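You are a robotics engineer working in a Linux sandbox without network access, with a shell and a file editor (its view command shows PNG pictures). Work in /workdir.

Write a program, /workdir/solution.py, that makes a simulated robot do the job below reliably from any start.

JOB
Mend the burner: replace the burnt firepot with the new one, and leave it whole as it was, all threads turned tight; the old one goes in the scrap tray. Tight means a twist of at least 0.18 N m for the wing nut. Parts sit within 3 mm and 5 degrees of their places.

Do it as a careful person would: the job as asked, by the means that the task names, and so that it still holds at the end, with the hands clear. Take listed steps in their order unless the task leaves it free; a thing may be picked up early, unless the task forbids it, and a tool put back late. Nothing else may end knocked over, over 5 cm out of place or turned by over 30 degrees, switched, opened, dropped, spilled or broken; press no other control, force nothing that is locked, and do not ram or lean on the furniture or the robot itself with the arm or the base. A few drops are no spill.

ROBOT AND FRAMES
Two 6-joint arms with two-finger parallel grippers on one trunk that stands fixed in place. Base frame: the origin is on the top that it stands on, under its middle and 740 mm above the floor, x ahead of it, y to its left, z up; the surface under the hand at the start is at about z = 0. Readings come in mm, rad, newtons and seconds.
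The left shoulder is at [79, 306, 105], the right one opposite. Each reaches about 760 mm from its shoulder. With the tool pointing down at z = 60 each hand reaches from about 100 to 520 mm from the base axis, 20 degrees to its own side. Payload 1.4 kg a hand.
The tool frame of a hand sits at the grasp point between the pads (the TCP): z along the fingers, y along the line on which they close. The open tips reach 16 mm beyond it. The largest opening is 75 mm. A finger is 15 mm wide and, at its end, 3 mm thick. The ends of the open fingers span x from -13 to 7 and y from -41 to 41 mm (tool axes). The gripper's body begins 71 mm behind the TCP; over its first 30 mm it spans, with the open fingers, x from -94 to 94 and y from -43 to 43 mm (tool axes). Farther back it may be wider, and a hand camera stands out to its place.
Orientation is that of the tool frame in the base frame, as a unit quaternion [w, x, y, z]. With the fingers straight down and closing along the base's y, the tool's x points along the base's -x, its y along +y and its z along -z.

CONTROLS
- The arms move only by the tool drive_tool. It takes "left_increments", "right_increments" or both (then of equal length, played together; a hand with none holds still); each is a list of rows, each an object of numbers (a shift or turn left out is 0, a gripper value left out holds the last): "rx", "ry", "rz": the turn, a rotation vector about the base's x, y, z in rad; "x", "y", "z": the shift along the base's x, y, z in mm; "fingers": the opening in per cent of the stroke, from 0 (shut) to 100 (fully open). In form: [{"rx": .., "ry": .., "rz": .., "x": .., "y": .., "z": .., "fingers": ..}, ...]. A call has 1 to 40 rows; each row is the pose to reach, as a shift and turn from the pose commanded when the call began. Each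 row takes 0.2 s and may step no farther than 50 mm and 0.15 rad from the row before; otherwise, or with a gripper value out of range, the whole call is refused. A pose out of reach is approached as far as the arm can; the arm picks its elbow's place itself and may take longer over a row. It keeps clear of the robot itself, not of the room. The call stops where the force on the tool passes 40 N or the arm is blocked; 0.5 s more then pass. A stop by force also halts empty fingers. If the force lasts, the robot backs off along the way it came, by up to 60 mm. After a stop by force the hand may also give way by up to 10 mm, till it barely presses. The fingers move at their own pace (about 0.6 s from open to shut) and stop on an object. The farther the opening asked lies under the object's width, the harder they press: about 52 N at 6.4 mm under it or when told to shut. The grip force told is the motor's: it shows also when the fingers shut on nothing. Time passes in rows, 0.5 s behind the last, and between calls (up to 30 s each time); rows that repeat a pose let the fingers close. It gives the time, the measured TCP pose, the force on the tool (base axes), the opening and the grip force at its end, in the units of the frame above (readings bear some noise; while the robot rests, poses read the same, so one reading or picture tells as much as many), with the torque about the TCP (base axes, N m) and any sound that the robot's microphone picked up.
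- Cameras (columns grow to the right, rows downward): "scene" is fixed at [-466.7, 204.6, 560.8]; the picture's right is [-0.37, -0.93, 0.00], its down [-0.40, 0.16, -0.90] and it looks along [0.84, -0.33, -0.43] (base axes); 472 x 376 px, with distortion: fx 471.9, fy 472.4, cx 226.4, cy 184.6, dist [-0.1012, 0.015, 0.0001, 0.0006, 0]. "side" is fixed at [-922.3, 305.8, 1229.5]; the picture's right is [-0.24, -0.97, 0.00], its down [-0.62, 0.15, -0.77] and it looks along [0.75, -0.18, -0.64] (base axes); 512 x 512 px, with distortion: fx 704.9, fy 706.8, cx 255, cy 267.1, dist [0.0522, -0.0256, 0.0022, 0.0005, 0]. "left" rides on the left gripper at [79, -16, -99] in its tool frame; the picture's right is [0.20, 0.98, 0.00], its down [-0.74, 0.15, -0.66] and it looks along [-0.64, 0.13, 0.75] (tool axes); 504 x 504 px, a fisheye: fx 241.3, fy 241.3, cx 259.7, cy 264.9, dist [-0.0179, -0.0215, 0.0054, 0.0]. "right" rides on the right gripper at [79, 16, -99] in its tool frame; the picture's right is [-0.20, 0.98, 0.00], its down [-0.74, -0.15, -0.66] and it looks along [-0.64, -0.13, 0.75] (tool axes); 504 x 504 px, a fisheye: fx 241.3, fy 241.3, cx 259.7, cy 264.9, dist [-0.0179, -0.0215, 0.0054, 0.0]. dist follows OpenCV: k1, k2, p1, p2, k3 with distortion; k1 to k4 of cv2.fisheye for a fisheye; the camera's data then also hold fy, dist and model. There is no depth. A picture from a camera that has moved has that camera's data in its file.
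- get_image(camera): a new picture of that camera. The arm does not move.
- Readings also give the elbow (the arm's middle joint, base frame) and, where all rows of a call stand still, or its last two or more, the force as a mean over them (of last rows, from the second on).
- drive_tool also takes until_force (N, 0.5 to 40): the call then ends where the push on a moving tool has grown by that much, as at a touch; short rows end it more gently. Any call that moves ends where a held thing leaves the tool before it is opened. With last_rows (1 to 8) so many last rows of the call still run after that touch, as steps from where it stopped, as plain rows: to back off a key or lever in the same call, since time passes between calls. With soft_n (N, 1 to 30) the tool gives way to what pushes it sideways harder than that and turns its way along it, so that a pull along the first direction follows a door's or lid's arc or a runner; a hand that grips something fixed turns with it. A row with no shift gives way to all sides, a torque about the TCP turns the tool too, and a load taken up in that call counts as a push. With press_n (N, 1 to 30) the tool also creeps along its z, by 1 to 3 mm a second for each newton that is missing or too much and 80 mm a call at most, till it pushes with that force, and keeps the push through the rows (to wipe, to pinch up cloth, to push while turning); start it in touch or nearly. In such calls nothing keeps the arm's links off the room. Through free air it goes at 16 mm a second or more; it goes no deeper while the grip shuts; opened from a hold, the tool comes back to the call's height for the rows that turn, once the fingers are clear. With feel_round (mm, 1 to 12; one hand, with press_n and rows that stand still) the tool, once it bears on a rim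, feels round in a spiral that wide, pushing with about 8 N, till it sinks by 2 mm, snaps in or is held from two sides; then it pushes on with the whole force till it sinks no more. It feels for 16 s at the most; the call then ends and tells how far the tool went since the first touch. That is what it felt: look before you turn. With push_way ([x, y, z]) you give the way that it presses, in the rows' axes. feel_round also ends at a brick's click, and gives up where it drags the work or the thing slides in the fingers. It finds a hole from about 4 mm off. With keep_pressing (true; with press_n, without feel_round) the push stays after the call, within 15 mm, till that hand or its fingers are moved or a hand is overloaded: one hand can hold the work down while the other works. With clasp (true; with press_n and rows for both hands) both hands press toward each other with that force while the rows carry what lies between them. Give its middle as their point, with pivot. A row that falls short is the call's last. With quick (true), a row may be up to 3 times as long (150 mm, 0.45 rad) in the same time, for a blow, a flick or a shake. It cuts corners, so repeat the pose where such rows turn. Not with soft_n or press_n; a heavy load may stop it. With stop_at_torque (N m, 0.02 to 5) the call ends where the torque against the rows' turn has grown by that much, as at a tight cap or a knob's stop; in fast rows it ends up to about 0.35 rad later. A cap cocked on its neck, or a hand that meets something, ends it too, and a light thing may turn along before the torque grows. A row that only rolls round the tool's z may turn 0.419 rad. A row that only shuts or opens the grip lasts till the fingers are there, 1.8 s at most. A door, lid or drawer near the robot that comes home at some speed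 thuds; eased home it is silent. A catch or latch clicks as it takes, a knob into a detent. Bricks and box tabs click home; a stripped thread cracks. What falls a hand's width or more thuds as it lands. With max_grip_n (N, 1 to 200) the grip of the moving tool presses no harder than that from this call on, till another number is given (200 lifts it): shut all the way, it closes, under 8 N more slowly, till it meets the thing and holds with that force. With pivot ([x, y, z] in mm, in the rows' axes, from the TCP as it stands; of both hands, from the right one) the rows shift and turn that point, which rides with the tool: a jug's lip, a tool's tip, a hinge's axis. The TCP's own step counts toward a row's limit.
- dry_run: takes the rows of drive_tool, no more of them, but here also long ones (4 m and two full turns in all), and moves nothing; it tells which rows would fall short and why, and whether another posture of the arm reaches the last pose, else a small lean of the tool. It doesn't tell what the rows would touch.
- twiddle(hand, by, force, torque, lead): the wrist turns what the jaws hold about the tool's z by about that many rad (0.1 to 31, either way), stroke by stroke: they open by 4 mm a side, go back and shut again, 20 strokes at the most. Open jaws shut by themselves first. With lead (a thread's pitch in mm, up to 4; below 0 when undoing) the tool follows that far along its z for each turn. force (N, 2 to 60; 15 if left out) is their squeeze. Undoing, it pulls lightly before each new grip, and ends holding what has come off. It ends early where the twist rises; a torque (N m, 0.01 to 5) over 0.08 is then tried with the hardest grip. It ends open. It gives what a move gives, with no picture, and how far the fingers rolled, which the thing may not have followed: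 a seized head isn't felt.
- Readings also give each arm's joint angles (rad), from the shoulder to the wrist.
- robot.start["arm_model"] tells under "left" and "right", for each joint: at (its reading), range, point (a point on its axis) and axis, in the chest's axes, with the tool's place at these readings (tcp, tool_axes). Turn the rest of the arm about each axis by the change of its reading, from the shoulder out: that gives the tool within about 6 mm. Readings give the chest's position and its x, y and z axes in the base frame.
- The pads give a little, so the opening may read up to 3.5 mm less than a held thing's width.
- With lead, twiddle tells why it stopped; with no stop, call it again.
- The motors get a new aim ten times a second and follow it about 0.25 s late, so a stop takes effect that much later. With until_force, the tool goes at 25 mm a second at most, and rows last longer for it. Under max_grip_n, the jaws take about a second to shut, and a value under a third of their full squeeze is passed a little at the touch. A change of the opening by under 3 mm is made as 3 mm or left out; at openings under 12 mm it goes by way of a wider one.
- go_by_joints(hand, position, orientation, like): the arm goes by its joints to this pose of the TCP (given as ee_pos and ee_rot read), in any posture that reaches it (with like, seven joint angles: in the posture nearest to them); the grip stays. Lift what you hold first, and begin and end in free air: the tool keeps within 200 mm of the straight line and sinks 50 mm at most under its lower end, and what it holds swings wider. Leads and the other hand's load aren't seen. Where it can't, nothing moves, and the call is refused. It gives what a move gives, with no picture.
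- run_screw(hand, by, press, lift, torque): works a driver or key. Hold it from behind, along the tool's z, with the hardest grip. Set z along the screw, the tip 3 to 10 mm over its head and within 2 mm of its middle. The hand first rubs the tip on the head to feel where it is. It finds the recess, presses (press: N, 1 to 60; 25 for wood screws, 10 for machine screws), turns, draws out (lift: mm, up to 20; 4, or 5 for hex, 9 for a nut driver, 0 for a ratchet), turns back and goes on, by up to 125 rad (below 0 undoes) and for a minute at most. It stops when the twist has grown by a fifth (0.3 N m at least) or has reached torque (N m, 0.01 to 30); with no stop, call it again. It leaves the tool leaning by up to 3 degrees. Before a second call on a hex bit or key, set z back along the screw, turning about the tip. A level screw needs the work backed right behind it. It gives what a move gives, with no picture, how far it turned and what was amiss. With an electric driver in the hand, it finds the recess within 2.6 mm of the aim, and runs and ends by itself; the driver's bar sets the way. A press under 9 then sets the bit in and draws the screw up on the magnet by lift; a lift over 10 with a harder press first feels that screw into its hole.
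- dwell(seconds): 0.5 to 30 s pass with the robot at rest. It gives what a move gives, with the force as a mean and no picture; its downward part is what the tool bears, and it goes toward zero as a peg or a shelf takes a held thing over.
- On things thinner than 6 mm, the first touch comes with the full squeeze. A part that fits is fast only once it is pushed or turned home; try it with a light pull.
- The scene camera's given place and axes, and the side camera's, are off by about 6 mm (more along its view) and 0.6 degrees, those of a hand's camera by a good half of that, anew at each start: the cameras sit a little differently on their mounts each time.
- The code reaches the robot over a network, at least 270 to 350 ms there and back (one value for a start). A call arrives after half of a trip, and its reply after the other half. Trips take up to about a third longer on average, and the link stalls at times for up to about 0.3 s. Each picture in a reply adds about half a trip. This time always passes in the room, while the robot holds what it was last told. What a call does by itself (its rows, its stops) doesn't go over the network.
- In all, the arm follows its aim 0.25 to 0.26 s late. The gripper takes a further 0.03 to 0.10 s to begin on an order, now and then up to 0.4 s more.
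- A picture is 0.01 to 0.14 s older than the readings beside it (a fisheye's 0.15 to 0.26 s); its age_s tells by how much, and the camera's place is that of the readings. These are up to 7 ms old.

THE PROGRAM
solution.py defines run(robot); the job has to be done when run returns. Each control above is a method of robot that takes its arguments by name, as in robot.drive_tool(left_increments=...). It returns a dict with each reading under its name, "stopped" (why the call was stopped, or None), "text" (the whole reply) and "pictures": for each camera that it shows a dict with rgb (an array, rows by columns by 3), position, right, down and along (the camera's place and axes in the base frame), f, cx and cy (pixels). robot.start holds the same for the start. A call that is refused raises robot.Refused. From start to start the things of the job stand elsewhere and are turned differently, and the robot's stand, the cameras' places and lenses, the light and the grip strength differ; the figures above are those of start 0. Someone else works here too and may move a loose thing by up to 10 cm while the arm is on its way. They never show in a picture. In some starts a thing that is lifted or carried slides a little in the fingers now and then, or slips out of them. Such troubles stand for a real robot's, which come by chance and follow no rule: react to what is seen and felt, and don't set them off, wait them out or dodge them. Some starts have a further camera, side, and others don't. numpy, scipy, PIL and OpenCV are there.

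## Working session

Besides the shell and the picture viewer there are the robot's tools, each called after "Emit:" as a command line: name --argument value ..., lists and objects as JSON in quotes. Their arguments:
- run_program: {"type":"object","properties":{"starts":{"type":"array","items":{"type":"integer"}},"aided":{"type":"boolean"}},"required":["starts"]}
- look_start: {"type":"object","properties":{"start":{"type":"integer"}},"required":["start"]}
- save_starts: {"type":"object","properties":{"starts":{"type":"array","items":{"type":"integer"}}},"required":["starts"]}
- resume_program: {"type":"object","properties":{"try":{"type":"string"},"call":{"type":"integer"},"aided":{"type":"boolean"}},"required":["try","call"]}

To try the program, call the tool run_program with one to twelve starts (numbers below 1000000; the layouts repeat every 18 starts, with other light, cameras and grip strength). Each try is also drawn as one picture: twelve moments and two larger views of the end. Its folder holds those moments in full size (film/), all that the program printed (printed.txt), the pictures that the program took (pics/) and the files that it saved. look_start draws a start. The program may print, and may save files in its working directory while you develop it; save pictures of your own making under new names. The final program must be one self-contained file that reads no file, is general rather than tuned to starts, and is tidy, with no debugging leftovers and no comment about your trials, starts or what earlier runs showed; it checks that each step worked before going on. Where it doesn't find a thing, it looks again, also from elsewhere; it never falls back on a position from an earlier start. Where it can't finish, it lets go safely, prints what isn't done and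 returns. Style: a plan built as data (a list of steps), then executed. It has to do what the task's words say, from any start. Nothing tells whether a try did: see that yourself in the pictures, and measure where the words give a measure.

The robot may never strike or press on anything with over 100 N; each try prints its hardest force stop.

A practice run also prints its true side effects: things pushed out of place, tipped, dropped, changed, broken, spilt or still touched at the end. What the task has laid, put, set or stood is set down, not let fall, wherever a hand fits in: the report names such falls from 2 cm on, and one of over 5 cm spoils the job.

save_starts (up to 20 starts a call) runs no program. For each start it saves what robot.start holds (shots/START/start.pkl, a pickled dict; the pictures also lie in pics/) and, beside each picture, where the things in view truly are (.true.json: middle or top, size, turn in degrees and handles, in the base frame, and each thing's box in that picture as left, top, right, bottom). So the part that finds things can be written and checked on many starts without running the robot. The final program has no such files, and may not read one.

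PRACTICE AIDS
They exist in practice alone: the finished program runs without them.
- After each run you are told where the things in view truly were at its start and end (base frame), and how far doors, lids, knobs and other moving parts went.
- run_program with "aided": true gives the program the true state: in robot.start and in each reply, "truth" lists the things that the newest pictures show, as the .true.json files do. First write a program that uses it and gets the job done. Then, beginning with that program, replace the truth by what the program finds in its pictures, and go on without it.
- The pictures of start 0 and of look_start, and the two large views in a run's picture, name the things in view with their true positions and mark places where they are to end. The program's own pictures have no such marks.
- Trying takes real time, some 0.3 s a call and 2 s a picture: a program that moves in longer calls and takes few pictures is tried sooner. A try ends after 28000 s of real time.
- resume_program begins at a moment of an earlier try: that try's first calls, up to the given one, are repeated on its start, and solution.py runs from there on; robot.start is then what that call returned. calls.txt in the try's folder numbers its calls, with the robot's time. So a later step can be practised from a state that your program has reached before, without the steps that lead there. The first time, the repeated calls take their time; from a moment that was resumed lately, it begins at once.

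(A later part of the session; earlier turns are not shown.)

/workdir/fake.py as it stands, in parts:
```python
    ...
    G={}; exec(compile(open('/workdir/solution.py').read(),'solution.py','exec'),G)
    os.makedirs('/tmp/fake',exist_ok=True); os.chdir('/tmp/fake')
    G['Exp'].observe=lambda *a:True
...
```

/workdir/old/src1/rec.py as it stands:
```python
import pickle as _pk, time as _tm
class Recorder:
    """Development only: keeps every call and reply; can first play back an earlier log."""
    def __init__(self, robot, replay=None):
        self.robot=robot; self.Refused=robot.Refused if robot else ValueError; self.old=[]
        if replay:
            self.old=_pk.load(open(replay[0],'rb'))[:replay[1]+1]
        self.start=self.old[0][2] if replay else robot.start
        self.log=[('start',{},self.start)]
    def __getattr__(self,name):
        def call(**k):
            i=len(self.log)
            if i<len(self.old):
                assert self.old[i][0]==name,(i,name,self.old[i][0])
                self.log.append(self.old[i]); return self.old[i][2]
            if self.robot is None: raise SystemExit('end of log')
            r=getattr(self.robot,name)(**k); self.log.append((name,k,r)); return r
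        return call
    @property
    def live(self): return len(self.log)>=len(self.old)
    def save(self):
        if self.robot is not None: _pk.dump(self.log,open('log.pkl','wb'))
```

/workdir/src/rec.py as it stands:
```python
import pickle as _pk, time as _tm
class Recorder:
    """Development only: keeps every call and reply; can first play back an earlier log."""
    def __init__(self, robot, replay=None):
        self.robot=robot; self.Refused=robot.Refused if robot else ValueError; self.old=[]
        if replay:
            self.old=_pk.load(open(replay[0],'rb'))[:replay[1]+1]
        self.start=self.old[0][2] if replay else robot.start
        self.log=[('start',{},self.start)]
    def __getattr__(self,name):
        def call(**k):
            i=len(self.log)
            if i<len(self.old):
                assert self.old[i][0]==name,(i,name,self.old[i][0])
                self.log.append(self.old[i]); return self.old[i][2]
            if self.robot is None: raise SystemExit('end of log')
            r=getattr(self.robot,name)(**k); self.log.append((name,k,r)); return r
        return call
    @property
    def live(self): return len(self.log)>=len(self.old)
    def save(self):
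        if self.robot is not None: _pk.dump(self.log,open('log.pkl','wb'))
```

```bash
cd /workdir && sed -i "s/print(n,r.state\['t'\],round(time.time()-t),.*/print(n,round(time.time()-t),[' '.join(x[:5] for x in l.split()[2:6]) for l in open('notes.txt') if l.split()[2] in('strokes','move')])/" fake.py && (python fake.py 0 2 3 4 5 6 7 > /tmp/a.txt 2>&1 & cd /workdir; sed 's#/tmp/fake#/tmp/fake2#g' fake.py > /tmp/fake2.py; python /tmp/fake2.py 8 10 11 12 13 14 15 16 > /tmp/b.txt 2>&1; wait); cat /tmp/a.txt /tmp/b.txt | cut -c1-250
```

```text
TROUBLE not engaged
0 29 ['strok 1.0 left 0.0', 'strok 0.0 left 0.0', 'strok 0.0 left 0.0', 'strok 0.0 left 0.0', 'move burnt firep 1.418', 'move new firep 0.418', 'move baffl bar 1.0', 'strok 3.043 left 0.0']
TROUBLE needs a relay
2 9 ['strok 1.0 right 0.0', 'strok 0.0 right 0.0', 'strok 0.0 right 0.0', 'strok 0.0 right 0.0', 'move burnt firep inf']
TROUBLE not engaged
3 26 ['strok 1.0 left 0.0', 'strok 0.0 left 0.0', 'strok 1.0 right 0.0', 'strok 0.0 right 0.0', 'move burnt firep 0.0', 'move new firep 0.0', 'move baffl bar 0.0', 'strok 3.975 right 4.000']
out of reach left -0.059391226057551316 -0.11977154132735564
out of reach left -0.07144283329717838 -0.12004362795852558
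out of reach left -0.06610798681715635 -0.11807695267570238
out of reach left -0.06518998240496843 -0.11712938371165364
out of reach left -0.06655382177095781 -0.11642665984994323
out of reach left -0.061131995465422806 -0.11488828435838969
out of reach left -0.055611243108228736 -0.11335673223239723
out of reach left -0.052459954696307154 -0.1124200280331047
out of reach left -0.051090860990746556 -0.11198478792220612
out of reach left -0.05542892813246536 -0.11415158860313909
out of reach left -0.05351712638046546 -0.1131356934888663
out of reach left -0.05132032505908213 -0.11227910508311652
out of reach left -0.0492929147332648 -0.11158342651231123
out of reach left -0.048038048330268035 -0.11115847259029805
out of reach left -0.051218267567030074 -0.11197910326222199
out of reach left -0.07128579369514165 -0.10402735941070432
out of reach left -0.07128579369514165 -0.10402735941070432
out of reach left -0.07128579369514165 -0.10402735941070432
out of reach left -0.07556022867877776 -0.1178735332318422
out of reach left -0.10860476827927767 -0.1243820513413732
out of reach left -0.1294668874093352 -0.1188965611924857
out of reach left -0.10609615708141029 -0.11481201678622256
out of reach left -0.10793814160903992 -0.11377047684233503
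out of reach left -0.10449692551275591 -0.11118921988837428
out of reach left -0.07608653549579958 -0.05342449205829951
out of reach left -0.0899001825287451 0.005741990193093329
out of reach left -0.011265197655780601 0.0775575382863002
TROUBLE needs a relay
4 9 ['strok 1.169 left 0.0', 'strok 0.169 left 0.0', 'strok 0.0 left 0.0', 'strok 0.0 left 0.0', 'move burnt firep inf']
TROUBLE not engaged
5 26 ['strok 1.0 right 0.0', 'strok 0.0 right 0.0', 'strok 2.103 right 4.000', 'strok 2.103 right 4.000', 'move burnt firep 0.0', 'move new firep 0.0', 'move baffl bar 0.0', 'strok 3.043 right 0.0']
TROUBLE needs a relay
6 9 ['strok 1.0 right 0.0', 'strok 0.0 right 0.0', 'strok 0.0 right 0.0', 'strok 0.0 right 0.0', 'move burnt firep inf']
TROUBLE not engaged
7 30 ['strok 1.0 left 0.0', 'strok 0.0 left 0.0', 'strok 0.0 left 0.0', 'strok 0.0 left 0.0', 'move burnt firep 1.837', 'move new firep 0.418', 'move baffl bar 1.0', 'strok 3.043 left 0.0']
TROUBLE not engaged
8 32 ['strok 1.0 left 0.0', 'strok 0.0 left 0.0', 'strok 1.0 right 0.0', 'strok 0.0 right 0.0', 'move burnt firep 1.011', 'move new firep 1.418', 'move baffl bar 1.0', 'strok 3.043 right 0.0']
TROUBLE needs a relay
10 8 ['strok 1.0 left 0.0', 'strok 0.0 left 0.0', 'strok 0.0 left 0.0', 'strok 0.0 left 0.0', 'move burnt firep inf']
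TROUBLE needs a relay
11 7 ['strok 1.0 left 0.0', 'strok 0.0 left 0.0', 'strok 0.0 left 0.0', 'strok 0.0 left 0.0', 'move burnt firep inf']
TROUBLE not engaged
12 34 ['strok 1.0 right 0.0', 'strok 0.0 right 0.0', 'strok 0.0 right 0.0', 'strok 0.0 right 0.0', 'move burnt firep 1.256', 'move new firep 0.0', 'move baffl bar 0.0', 'strok 3.043 right 0.0']
out of reach left -0.05866925126602518 -0.1201060525541493
out of reach left -0.061428463840431435 -0.12233192202432974
out of reach left -0.06995105417653091 -0.11977766704055966
out of reach left -0.05608062904977107 -0.11840365767628214
out of reach left -0.059507069220196884 -0.11855804509026711
out of reach left -0.06399550745102678 -0.11879316139664298
out of reach left -0.06621023222427547 -0.1188998087863763
out of reach left -0.05626356178552139 -0.11757375840648819
out of reach left -0.06102578226285482 -0.11819647591337457
out of reach left -0.05787630963379087 -0.11821895067993751
out of reach left -0.05552456026157704 -0.11756031881775243
out of reach left -0.053509942904832686 -0.11705731503547327
out of reach left -0.05185206568693346 -0.11667662865742386
out of reach left -0.05037616983953597 -0.11636145887873908
out of reach left -0.049011844381913416 -0.1160818568556897
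out of reach left -0.04772744357422698 -0.11582242561961835
out of reach left -0.04650708346348509 -0.11557532105749602
out of reach left -0.050053872334577365 -0.11625141452268054
out of reach left -0.04539858558802612 -0.11534625279878469
out of reach left -0.047237616191674325 -0.11659803510946971
out of reach left -0.05094731134728958 -0.11682834391238316
out of reach left -0.04575039407092296 -0.11565449044838033
out of reach left -0.049267456056637515 -0.11621297856743809
out of reach left -0.04435708787657444 -0.11519161343617611
out of reach left -0.04773521113355672 -0.11583837775880283
out of reach left -0.043074132000643806 -0.11487472774103594
out of reach left -0.04634408440010174 -0.11554280333030988
out of reach left -0.04207336583241461 -0.1146468219966755
out of reach left -0.04526688923034228 -0.11531935506573063
out of reach left -0.05918083826645604 -0.11129843652999512
out of reach left -0.05918083826645604 -0.11129843652999512
out of reach left -0.05918083826645604 -0.11129843652999512
out of reach left -0.06549908020437023 -0.11906784341064622
out of reach left -0.08841511420540282 -0.12418446543563391
out of reach left -0.10006232105628654 -0.1186576078162807
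out of reach left -0.10296370415243761 -0.11597014526817816
out of reach left -0.052251250883347256 -0.007662675857453109
TROUBLE cannot turn
13 27 ['strok 1.0 left 0.0', 'strok 0.0 left 0.0', 'strok 0.837 left 4.000', 'strok 0.837 left 4.000', 'move burnt firep 3.214', 'move new firep 0.418', 'move baffl bar 0.418', 'strok inf right 0.0']
TROUBLE not engaged
14 23 ['strok 1.169 left 0.0', 'strok 0.169 left 0.0', 'strok 1.0 right 0.0', 'strok 0.0 right 0.0', 'move burnt firep 0.418', 'move new firep 0.418', 'move baffl bar 0.0', 'strok 3.043 right 0.0']
TROUBLE not engaged
15 19 ['strok 1.0 left 0.0', 'strok 0.0 left 0.0', 'strok 0.0 left 0.0', 'strok 0.0 left 0.0', 'move burnt firep 1.418', 'move new firep 0.418', 'move baffl bar 1.0', 'strok 3.043 left 0.0']
TROUBLE not engaged
16 15 ['strok 1.0 right 0.0', 'strok 0.0 right 0.0', 'strok 0.0 right 0.0', 'strok 0.0 right 0.0', 'move burnt firep 0.0', 'move new firep 0.0', 'move baffl bar 0.0', 'strok 3.043 right 0.0']
```

```bash
cd /workdir && ls && ls src runs && wc -l src/*.py && cat build.sh && cat src/a_geom.py
```

```text
build.sh
dev.py
err.pkl
fake.py
offline.py
old
pics
runs
shots
show_truth.py
solution.py
src
start0
t1.py
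t10.py
t11.py
t12.py
t13.py
t14.py
t15.py
t16.py
t17.py
t18.py
t19.py
t1b.py
t2.py
t3.py
t4.py
t5.py
t6.py
t7.py
t8.py
t9.py
runs:
002_start3
003_start12
003_start16
003_start9
004_start10
004_start12
004_start16
004_start2
004_start7
004_start9
005_start9
006_start9
007_start0
007_start1
007_start10
007_start11
007_start13
007_start2
007_start3
007_start4
007_start5
007_start6
007_start7
007_start8

src:
a_geom.py
b_fit.py
c_arm.py
d_models.py
e_hand.py
exp1.py
exp2.py
exp3.py
exp4.py
exp5.py
exp6.py
exp7.py
f_room.py
kin0.py
rec.py
  246 src/a_geom.py
  120 src/b_fit.py
   70 src/c_arm.py
   86 src/d_models.py
  229 src/e_hand.py
   28 src/exp1.py
   15 src/exp2.py
   34 src/exp3.py
   38 src/exp4.py
   67 src/exp5.py
   25 src/exp6.py
  195 src/exp7.py
  145 src/f_room.py
   20 src/kin0.py
   22 src/rec.py
 1340 total
#!/bin/bash
# usage: build.sh exp [replaylog n]
cd /workdir
if [ -n "$2" ]; then R="REPLAY=('/workdir/runs/$2/log.pkl',$3)"; else R="REPLAY=None"; fi
(for f in src/[a-f]_*.py; do cat $f; echo; echo; done; cat src/rec.py; echo "$R"; cat src/$1.py) > solution.py
import itertools

import cv2
import numpy as np
from scipy.linalg import block_diag
from scipy.spatial import ConvexHull
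from scipy.spatial.transform import Rotation

# ---------------------------------------------------------------- frames

UP = np.array([0.0, 0.0, 1.0])
DOWN = np.diag([-1.0, 1.0, -1.0])


def turn(vector):
    return cv2.Rodrigues(np.array(vector, float))[0]


def turn_of(matrix):
    return Rotation.from_matrix(matrix[:3, :3]).as_rotvec()


def spin(angle):
    c, s = np.cos(angle), np.sin(angle)
    return np.array([[c, -s, 0], [s, c, 0], [0, 0, 1.0]])


def frame(place=(0, 0, 0), axes=None):
    out = np.eye(4)
    out[:3, 3] = place
    if axes is not None:
        out[:3, :3] = axes
    return out


def flat(x, y, yaw, z=0.0):
    return frame((x, y, z), spin(yaw))


def inv(pose):
    return frame(-pose[:3, :3].T @ pose[:3, 3], pose[:3, :3].T)


def raised(pose, height):
    return frame((0, 0, height)) @ pose


def carry(pose, points):
    return np.asarray(points, float) @ pose[:3, :3].T + pose[:3, 3]


def yaw_of(pose):
    return np.arctan2(pose[1, 0], pose[0, 0])


def wrap(angle, period=2 * np.pi):
    return (angle + period / 2) % period - period / 2


def norm(vector):
    return float(np.linalg.norm(vector))


def unit(vectors):
    vectors = np.asarray(vectors, float)
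    return vectors / np.maximum(np.linalg.norm(vectors, axis=-1, keepdims=True), 1e-9)


def nudged(pose, step):
    """The pose shifted by step[:3] and turned by step[3:], both in its own axes."""
    return pose @ frame(step[:3], turn(step[3:]))


def apart(pose, other):
    """The step that leads from pose to other, in the axes of pose."""
    step = inv(pose) @ other
    return np.r_[step[:3, 3], turn_of(step)]


def between(pose, other, share):
    return nudged(pose, apart(pose, other) * share)


def tilt_of(pose):
    return np.arccos(np.clip(pose[2, 2], -1, 1))


# ---------------------------------------------------------------- pictures

class Picture:
    """One picture with its lens; pose is the camera's frame as the robot tells it."""

    def __init__(self, data):
        self.rgb = np.ascontiguousarray(data["rgb"], np.uint8)
        axes = np.array([data["right"], data["down"], data["along"]], float).T
        self.pose = frame(data["position"], Rotation.from_matrix(axes).as_matrix())
        self.focal = np.array([data["f"], data.get("fy", data["f"])], float)
        self.middle = np.array([data["cx"], data["cy"]], float)
        self.dist = np.r_[np.array(data.get("dist", []), float), np.zeros(5)][:5]
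        self.fisheye = data.get("model") == "fisheye"
        self.height, self.width = self.rgb.shape[:2]
        self.light = cv2.GaussianBlur((self.rgb.astype(np.float32) / 255) ** 1.4, (0, 0), 0.6)
        self.tone = 255 * np.sqrt(self.light + 0.002)

    def pixels(self, points):
        """Pixels of points given in the camera's frame."""
        x, y, z = np.moveaxis(np.asarray(points, float), -1, 0)
        k = self.dist
        if self.fisheye:
            r = np.maximum(np.hypot(x, y), 1e-9)
            a = np.minimum(np.arctan2(r, z), 2.0)
            s = a * (1 + a ** 2 * (k[0] + a ** 2 * (k[1] + a ** 2 * (k[2] + a ** 2 * k[3])))) / r
            u, v = x * s, y * s
        else:
            z = np.maximum(z, 0.6 * np.hypot(x, y) + 1e-6)
            x, y = x / z, y / z
            q = x * x + y * y
            s = 1 + q * (k[0] + q * (k[1] + q * k[4]))
            u = x * s + 2 * k[2] * x * y + k[3] * (q + 2 * x * x)
            v = y * s + 2 * k[3] * x * y + k[2] * (q + 2 * y * y)
        return np.stack([u, v], -1) * self.focal + self.middle

    def rays(self, pixels):
        """Unit rays, in the camera's frame, through these pixels."""
        want = (np.asarray(pixels, float) - self.middle) / self.focal
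        guess = want.copy()
        for _ in range(8):
            a = np.maximum(np.linalg.norm(guess, axis=-1, keepdims=True), 1e-9)
            if self.fisheye:
                ray = np.concatenate([guess / a * np.sin(a), np.cos(a)], -1)
            else:
                ray = unit(np.concatenate([guess, np.ones_like(a)], -1))
            guess += want - (self.pixels(ray) - self.middle) / self.focal
        return ray

    def inside(self, pixels, margin=3):
        u, v = np.moveaxis(pixels, -1, 0)
        ok = (u > margin) & (v > margin) & (u < self.width - 1 - margin) & (v < self.height - 1 - margin)
        if self.fisheye:
            ok &= np.linalg.norm(pixels - self.middle, axis=-1) < 1.05 * self.focal[0] - margin
        return ok


def sample(image, pixels):
    """Interpolated values of an image at an array of pixels."""
    spots = np.ascontiguousarray(pixels, np.float32).reshape(-1, 2)
    count = len(spots)
    spots = np.concatenate([spots, np.zeros((-count % 512 + 512 * (count == 0), 2), np.float32)])
    values = cv2.remap(image, spots.reshape(-1, 512, 2), None, cv2.INTER_LINEAR, borderMode=cv2.BORDER_REPLICATE)
    return values.reshape(len(spots), -1)[:count].reshape(pixels.shape[:-1] + image.shape[2:])


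# ---------------------------------------------------------------- shapes

class Shape:
    """Convex solids that hide things, and points along the edges that show in a picture."""

    def __init__(self, gap=3.0):
        self.gap = gap
        self.solids = []
        self.corners = []
        self.edges = np.zeros((0, 13))

    def edge(self, a, b, faces=None, ends=0.0):
        """An edge from a to b; with the normals of its two faces it shows only as an outline."""
        a, b = np.array(a, float), np.array(b, float)
        length = norm(b - a)
        count = max(1, int(round(length / self.gap)))
        points = a + np.outer((np.arange(count) + 0.5) / count, b - a)
        rest = np.r_[(b - a) / length, np.zeros(6) if faces is None else np.ravel(faces), length / count]
        self.edges = np.vstack([self.edges, np.c_[points, np.tile(rest, (count, 1))]])

    def loop(self, points):
        for a, b in zip(points, np.roll(points, -1, 0)):
            self.edge(a, b)

    def solid(self, points, drawn=True, sharp=0.9):
        hull = ConvexHull(np.array(points, float))
        planes = hull.equations
        self.solids.append(planes[np.unique(np.round(planes, 4), axis=0, return_index=True)[1]])
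        self.corners.append(hull.points[hull.vertices])
        for i, neighbours in enumerate(hull.neighbors if drawn else []):
            for k, j in enumerate(neighbours):
                bend = np.arccos(np.clip(planes[i, :3] @ planes[j, :3], -1, 1))
                if j > i and bend > 0.02:
                    a, b = hull.points[np.delete(hull.simplices[i], k)]
                    self.edge(a, b, None if bend > sharp else planes[[i, j], :3])
        return self

    def add(self, other, pose=np.eye(4), drawn=True):
        axes = pose[:3, :3]
        for planes, corners in zip(other.solids, other.corners):
            normals = planes[:, :3] @ axes.T
            self.solids.append(np.c_[normals, planes[:, 3] - normals @ pose[:3, 3]])
            self.corners.append(carry(pose, corners))
        if drawn:
            e = other.edges
            moved = [carry(pose, e[:, :3])] + [e[:, i:i + 3] @ axes.T for i in (3, 6, 9)] + [e[:, 12:]]
            self.edges = np.vstack([self.edges, np.hstack(moved)])
        return self

    def depths(self, eye, rays, grow=0.0):
        """For each solid, how many of its own lengths each ray runs till it enters (inf if it misses)."""
        out = []
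        for planes in self.solids:
            start = planes[:, :3] @ eye + planes[:, 3] - grow
            slope = rays @ planes[:, :3].T
            slope[np.abs(slope) < 1e-9] = 1e-9
            at = -start / slope
            enter = np.where(slope < 0, at, 0).max(-1).clip(0)
            leave = np.where(slope > 0, at, np.inf).min(-1)
            out.append(np.where(enter < leave, enter, np.inf))
        return np.array(out).reshape((len(out),) + rays.shape[:-1])

    def hides(self, eye, points, grow=-0.15):
        return (self.depths(eye, points - eye, grow) < 1).any(0)

    def showing(self, eye):
        """The edge points that can be seen from the eye, given in the shape's frame."""
        e = self.edges
        view = e[:, :3] - eye
        e = e[(view * e[:, 6:9]).sum(1) * (view * e[:, 9:12]).sum(1) <= 0]
        return e[~self.hides(eye, e[:, :3])]


def ring(length, width, radius, z, steps=4):
    """A rectangle with round corners, about the z axis."""
    points = []
    for k, (sx, sy) in enumerate([(1, 1), (-1, 1), (-1, -1), (1, -1)]):
        for a in (k + np.linspace(0, 1, steps + 1 if radius else 1)) * np.pi / 2:
            points.append([sx * (length / 2 - radius) + radius * np.cos(a),
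                           sy * (width / 2 - radius) + radius * np.sin(a), z])
    return np.array(points)


def disc(radius, z, steps=16):
    a = np.arange(steps) * 2 * np.pi / steps
    return np.c_[radius * np.cos(a), radius * np.sin(a), np.full(steps, z)]


def block(length, width, low, high, radius=0):
    return np.vstack([ring(length, width, radius, low), ring(length, width, radius, high)])


def rod(radius, low, high, steps=16):
    return np.vstack([disc(radius, low, steps), disc(radius, high, steps)])
```

```bash
cd /workdir && cat src/b_fit.py src/c_arm.py src/d_models.py
```

```text
# ---------------------------------------------------------------- fitting shapes to pictures

def doubt(shift, tilt, about=(0, 0, 0)):
    """Covariance of a pose step: shifts in mm, and turns in degrees about a point."""
    shift = np.broadcast_to(shift, 3)
    tilt = np.radians(np.broadcast_to(tilt, 3))
    ways = [np.r_[a * s, 0, 0, 0] for a, s in zip(np.eye(3), shift)]
    ways += [np.r_[np.cross(about, a), a] * t for a, t in zip(np.eye(3), tilt)]
    return np.array(ways).T @ np.array(ways) + np.diag([1e-4] * 3 + [1e-9] * 3)


def outline(picture, shape, pose, screens=()):
    """Edge points of a shape that show at this pose in the camera's frame: points, pixels, normals, weights."""
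    e = shape.showing(inv(pose)[:3, 3])
    points = carry(pose, e[:, :3])
    pixels = picture.pixels(points)
    along = picture.pixels(carry(pose, e[:, :3] + e[:, 3:6] * e[:, 12:])) - pixels
    keep = picture.inside(pixels)
    for screen, place, grow in screens:
        back = inv(place)
        keep[keep] = ~screen.hides(back[:3, 3], carry(back, points[keep]), grow)
    length = np.linalg.norm(along, axis=1)
    return e[keep, :3], pixels[keep], (unit(along)[:, ::-1] * [1, -1])[keep], np.minimum(length, 6)[keep] / 4


def edge_profiles(picture, pixels, normals, offsets):
    """How sharply the colour changes along each normal, and the factor that turns this into contrast."""
    spots = pixels[:, None] + normals[:, None] * offsets[None, :, None]
    across, along = normals[:, None] * 0.6, normals[:, None, ::-1] * [0.9, -0.9]
    ahead, behind = (sum(sample(picture.light, spots + side * across + k * along) for k in (-1, 0, 1)) / 3
                     for side in (1, -1))
    return np.linalg.norm(ahead - behind, axis=-1), 106 / np.sqrt((ahead + behind).mean(-1) / 2 + 0.002)


def edge_maps(picture):
    """For eight directions, how likely an edge across that direction is at each pixel."""
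    if not hasattr(picture, "maps"):
        gx, gy = (cv2.Sobel(picture.tone, cv2.CV_32F, i, 1 - i, scale=0.125) for i in (1, 0))
        whole = np.sqrt((gx ** 2 + gy ** 2).sum(-1)) + 1e-3
        picture.maps = []
        for a in np.arange(8) * np.pi / 8:
            part = np.linalg.norm(gx * np.cos(a) + gy * np.sin(a), axis=-1)
            likely = (part / whole) ** 6 * part ** 2 / (part ** 2 + 60)
            picture.maps.append(cv2.GaussianBlur(likely.astype(np.float32), (0, 0), 1.2))
    return picture.maps


def best_shifts(picture, pixels, normals, weights, reach, count):
    """The shifts of an outline, in pixels, at which it lies best on the picture's edges."""
    maps = [np.pad(m, reach) for m in edge_maps(picture)]
    total = np.zeros((2 * reach + 1,) * 2, np.float32)
    ways = np.round(np.arctan2(normals[:, 1], normals[:, 0]) * 8 / np.pi).astype(int) % 8
    for (u, v), way, weight in zip(np.round(pixels).astype(int), ways, weights):
        total += weight * maps[way][v:v + 2 * reach + 1, u:u + 2 * reach + 1]
    rows, columns = np.nonzero(total == cv2.dilate(total, np.ones((5, 5))))
    order = np.argsort(-total[rows, columns])[:count]
    return np.c_[columns[order], rows[order]] - reach


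def slopes(picture, pose, points):
    """Change of the points' pixels with a step of the pose."""
    base = picture.pixels(carry(pose, points))
    sizes = [0.05] * 3 + [0.0005] * 3
    return np.stack([(picture.pixels(carry(nudged(pose, s * w), points)) - base) / s
                     for s, w in zip(sizes, np.eye(6))], -1)


def nearest_edges(picture, pixels, normals, spread):
    """Offset of the likeliest edge along each normal, and the trust in it."""
    offsets = np.arange(-2.5 * spread - 1, 2.5 * spread + 1.01, 0.5)
    p, gain = edge_profiles(picture, pixels, normals, offsets)
    left, mid, right = p[:, :-2], p[:, 1:-1], p[:, 2:]
    at = offsets[1:-1] + 0.25 * (left - right) / np.minimum(left - 2 * mid + right, -1e-9)
    peak = (mid >= left) & (mid > right)
    power = (mid * gain[:, 1:-1]) ** 2
    likely = np.where(peak, power / (power + 50) * np.exp(-0.5 * (np.where(peak, at, 0) / spread) ** 2), 0)
    total = likely.sum(1)
    return (likely * np.where(peak, at, 0)).sum(1) / (total + 1e-9), likely.max(1)


class Fit:
    """A shape's pose in the camera's frame, with the share and number of its edge points that match."""

    def __init__(self, pose, share=0.0, count=0.0, cost=0.0, cover=None):
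        self.pose, self.share, self.count, self.cost, self.cover = pose, share, count, cost, cover
        self.merit = count - 0.25 * count / max(share, 0.01) - 0.5 * cost


def settle(picture, shape, pose, guess, cover, screens=(), spreads=(3, 2, 2, 1.4, 1.4, 1, 1, 0.7, 0.7)):
    """Draw a shape's edges on to the nearest ones in the picture; guess and cover are the prior."""
    stiff = np.linalg.inv(cover)
    for spread in spreads:
        points, pixels, normals, weights = outline(picture, shape, pose, screens)
        if len(points) < 8:
            return Fit(pose)
        offsets, trust = nearest_edges(picture, pixels, normals, spread)
        rows = np.einsum("ni,nij->nj", normals, slopes(picture, pose, points))
        heft = weights * trust / (trust + 0.15) / max(spread, 0.7) ** 2
        known = rows.T @ (rows * heft[:, None]) + stiff
        pose = nudged(pose, np.linalg.solve(known, rows.T @ (heft * offsets) - stiff @ apart(guess, pose)))
    points, pixels, normals, weights = outline(picture, shape, pose, screens)
    if len(points) < 8:
        return Fit(pose)
    count = weights @ nearest_edges(picture, pixels, normals, 0.8)[1]
    off = apart(guess, pose)
    return Fit(pose, count / weights.sum(), count, off @ stiff @ off, np.linalg.inv(known))


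def locate(picture, shape, guess, cover, screens=(), reach=12, tries=3):
    """Fit a shape whose picture may lie up to reach pixels from where the guess puts it."""
    points, pixels, normals, weights = outline(picture, shape, guess, screens)
    if len(points) < 8:
        return Fit(guess)
    rows = slopes(picture, guess, points).reshape(-1, 6)
    known = rows.T @ rows / len(points) * 4 + np.linalg.inv(cover)
    fits = []
    for shift in best_shifts(picture, pixels, normals, weights, reach, tries):
        step = np.linalg.solve(known, rows.T @ np.tile(shift, len(points)) / len(points) * 4)
        fits.append(settle(picture, shape, nudged(guess, step), guess, cover, screens))
    return max(fits, key=lambda fit: fit.merit)
# ---------------------------------------------------------------- the arms' geometry

JOINT_AXES = (2, 1, 1, 1, 0, 2)
JOINT_STEPS = np.array([[0, 0, 0], [20, 0, 0], [0, 0, 264], [245, 0, 60], [0, 0, -74], [0, 0, 0.0]])
TCP_STEP = np.array([-44, 0, -166.3])
JOINT_ZEROS = np.array([0, 0, 1, 1, 1, 0]) * np.pi / 2

# Balls that cover the arm, as link, x, y, z and radius; link 6 is the tool.
ARM_BALLS = np.array(
    [[1, 0, 0, z, 43] for z in (30, 90, 150, 210, 264)] + [[2, x, 0, 58, 43] for x in (20, 75, 130, 190, 245)]
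    + [[3, 0, 0, -60, 46], [3, 45, 0, -74, 42], [3, 70, 0, -74, 42]]
    + [[6, -44, 0, -135, 40], [6, -44, 0, -98, 40], [6, 10, 0, -122, 14], [6, 45, 0, -113, 14], [6, 79, 0, -104, 24]]
    + [[6, x, y, -76, 21] for x in (-78, -44, -10) for y in (-32, 0, 32)], float)
FINGER_BALLS = np.array([[2, 1.5, 11, 6], [-3, 3, 0, 11], [-9, 4, -16, 17], [-5, 11, -42, 16], [-30, 8, -40, 20],
                         [-52, 12, -58, 20], [-76, 12, -66, 18], [-5, 14, -62, 16]], float)


class Linkage:
    """One arm's kinematics; its six angles turn about the base's z, y, y, y, x and z when all are zero."""

    def __init__(self, start, side):
        model = start["arm_model"][side]
        self.foot = frame(start["chest position"], np.array(start["chest axes"], float).T) @ frame(
            np.r_[model["point"][0][:2], 0])
        mirror = np.sign(model["axis"][0][2])
        self.signs = np.array([mirror, 1, 1, 1, -mirror, -mirror])
        self.low, self.high = np.sort([self.angles(ends) for ends in np.array(model["range"]).T], 0)

    def angles(self, readings):
        return (np.delete(np.array(readings, float), 2) - JOINT_ZEROS) * self.signs

    def links(self, angles):
        """The frame of each joint, then the tool's, for one posture or an array of them."""
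        out = [self.foot]
        for step, axis, angle in zip(JOINT_STEPS, JOINT_AXES, np.moveaxis(angles, -1, 0)):
            i, j = (axis + 1) % 3, (axis + 2) % 3
            link = np.tile(frame(step), np.shape(angle) + (1, 1))
            link[..., i, i] = link[..., j, j] = np.cos(angle)
            link[..., j, i], link[..., i, j] = np.sin(angle), -np.sin(angle)
            out.append(out[-1] @ link)
        return np.stack(out[1:] + [out[-1] @ frame(TCP_STEP, DOWN)], -3)

    def tool(self, angles):
        return self.links(angles)[..., 6, :, :]

    def solve(self, pose):
        """The angles for a tool pose, elbow up, and how far (rad) the elbow is from its full stretch."""
        local = inv(self.foot) @ pose
        axes = local[:3, :3] @ DOWN
        wrist = local[:3, 3] - axes @ TCP_STEP
        swing = np.arctan2(wrist[1], wrist[0])
        rest = spin(-swing) @ axes
        pitch = np.arctan2(rest[0, 2], rest[2, 2])
        out = np.hypot(wrist[0], wrist[1]) - JOINT_STEPS[1, 0] - JOINT_STEPS[4, 2] * np.sin(pitch)
        up = wrist[2] - JOINT_STEPS[4, 2] * np.cos(pitch)
        upper, lower, span = norm(JOINT_STEPS[2]), norm(JOINT_STEPS[3]), np.hypot(out, up)
        bend = np.arccos(np.clip((span ** 2 - upper ** 2 - lower ** 2) / (2 * upper * lower), -1, 1))
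        shoulder = np.arctan2(out, up) - np.arctan2(lower * np.sin(bend), upper + lower * np.cos(bend))
        elbow = bend - np.arctan2(JOINT_STEPS[3, 0], JOINT_STEPS[3, 2])
        angles = np.array([swing, shoulder, elbow, pitch - shoulder - elbow,
                           -np.arcsin(np.clip(rest[1, 2], -1, 1)), np.arctan2(rest[1, 0], rest[1, 1])])
        return angles, (upper + lower - 12 - span) / 100

    def room(self, angles):
        return np.minimum(angles - self.low, self.high - angles).min(-1)

    def balls(self, angles, balls):
        """The middles of these balls at one posture or an array of them."""
        links = self.links(angles)[..., balls[:, 0].astype(int), :3, :]
        return np.einsum("...nij,nj->...ni", links[..., :3], balls[:, 1:4]) + links[..., 3]
# ---------------------------------------------------------------- the things of the job (mm)

BASE_TOP, POT_SEAT, BAR_SEAT, NUT_SEAT, STUD_TOP, STUD_X = 50.0, 22.0, 82.0, 87.0, 95.0, 68.0
POT_HEIGHT, TIP, PAD, PITCH = 60.0, 16.0, 10.0, 1.0


def base_shape():
    shape = Shape().solid(block(180, 104, 0, BASE_TOP))
    shape.solid(carry(frame((0, 52, 25), turn([-np.pi / 2, 0, 0])), rod(17, 0, 30)), drawn=False)
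    for x in (-STUD_X, STUD_X):
        shape.solid(rod(7, BASE_TOP, BAR_SEAT, 8) + [x, 0, 0], drawn=False)
    return shape


def pot_shape(whole=True):
    shape = Shape().solid(block(90, 54, 28, POT_HEIGHT, 8))
    shape.loop(ring(84, 48, 6, POT_HEIGHT))
    return shape.solid(block(82, 46, 0, 28, 6)) if whole else shape


def bar_shape():
    shape = Shape().solid(block(164, 28, 0, 5), drawn=False)
    shape.solid(np.vstack([ring(50, 28, 0, 5), ring(32, 28, 0, 20)]), drawn=False)
    shape.loop(ring(164, 28, 0, 5))
    shape.loop(ring(32, 28, 0, 20.3))
    return shape


def finger_shape(gap):
    """Both fingers at this opening and the gripper's body, in the tool's frame."""
    shape = Shape(2.0)
    for side in (-1, 1):
        def at(*points):
            return (np.array(points, float) + [0, gap / 2, 0]) * [1, side, 1]
        tip = [[7, 0.1, 15], [7.5, 2.8, 15], [-3.6, 0.1, 15], [-3.6, 2.8, 15]]
        knee = [[7.7, 0, -13], [7.8, 7.6, -13], [-16.3, 0.1, 0.5], [-28, 1, -13], [-24, 7, -13]]
        root = [[8, 0, -43], [7.9, 19.9, -42.6], [-43.5, 2, -29.5], [-66, 2, -56], [-60, 25, -56], [8, 27, -60],
                [8, 0, -60]]
        shape.solid(at(*tip, *knee), drawn=False)
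        shape.solid(at(*knee, *root), drawn=False)
        shape.solid(at([8, 0, -58], [8, 28, -58], [-66, 0, -56], [-66, 28, -56], [-20, 0, -90], [-20, 26, -90],
                       [-66, 0, -90]), drawn=False)
        for a, b in ((tip[0], tip[1]), (tip[1], knee[1]), (knee[1], root[1])):
            shape.edge(*at(a, b))
        for a, b in ((tip[0], tip[2]), (tip[2], knee[2]), (knee[2], root[2])):
            shape.edge(*at(a, b), faces=[[-0.7, 0, 0.7], [0, -side, 0]])
    shape.solid(block(84, 100, -200, -66) - [44, 0, 0], drawn=False)
    return shape


def nut_shape():
    shape = Shape(1.5).solid(np.vstack([disc(7.0, 0), disc(7.4, 10.8)]))
    shape.loop(disc(3.75, 10.8, 12))
    wing = [(5.5, 1), (12.2, 5.4), (18.7, 14.7), (17.3, 21.2), (14.7, 22.4), (9.7, 21.4), (5.5, 8.7)]
    for side in (-1, 1):
        shape.solid([[side * r, y, z] for r, z in wing for y in (-2.0, 2.0)], sharp=1.3)
    return shape


def tray_shape():
    shape = Shape(4.0).solid(block(124, 94, 0, 4, 8), drawn=False)
    shape.loop(ring(130, 100, 10, 22))
    return shape


def leaflet_shape():
    """A card that leans back over its foot and two ribs."""
    shape = Shape(12.0).solid(block(420, 193, 0, 2), drawn=False)
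    card = np.array([[-210, -96.5, 1], [210, -96.5, 1], [210, 46, 264], [-210, 46, 264]])
    shape.solid(np.vstack([card, card + [0, 2.5, -1]]), drawn=False)
    shape.solid([[x, y, z] for x in (-128, 128) for y, z in ((-90, 2), (80, 2), (5, 183))], drawn=False)
    shape.loop(card)
    foot = ring(420, 193, 0, 2)
    for a, b in ((3, 0), (0, 1), (1, 2)):
        shape.edge(foot[a], foot[b])
    return shape


def stand_shape():
    """The mast between the arms, and the arms' feet."""
    shape = Shape().solid(rod(52, 0, 125, 8), drawn=False)
    shape.solid(np.vstack([disc(26, 100, 8), disc(26, 650, 8) - [185, 0, 0]]), drawn=False)
    for y in (-300, 300):
        shape.solid(block(90, 210, 0, 6) + [60, y, 0], drawn=False)
        shape.solid(rod(48, 0, 100, 8) + [60, y, 0], drawn=False)
    return shape
```

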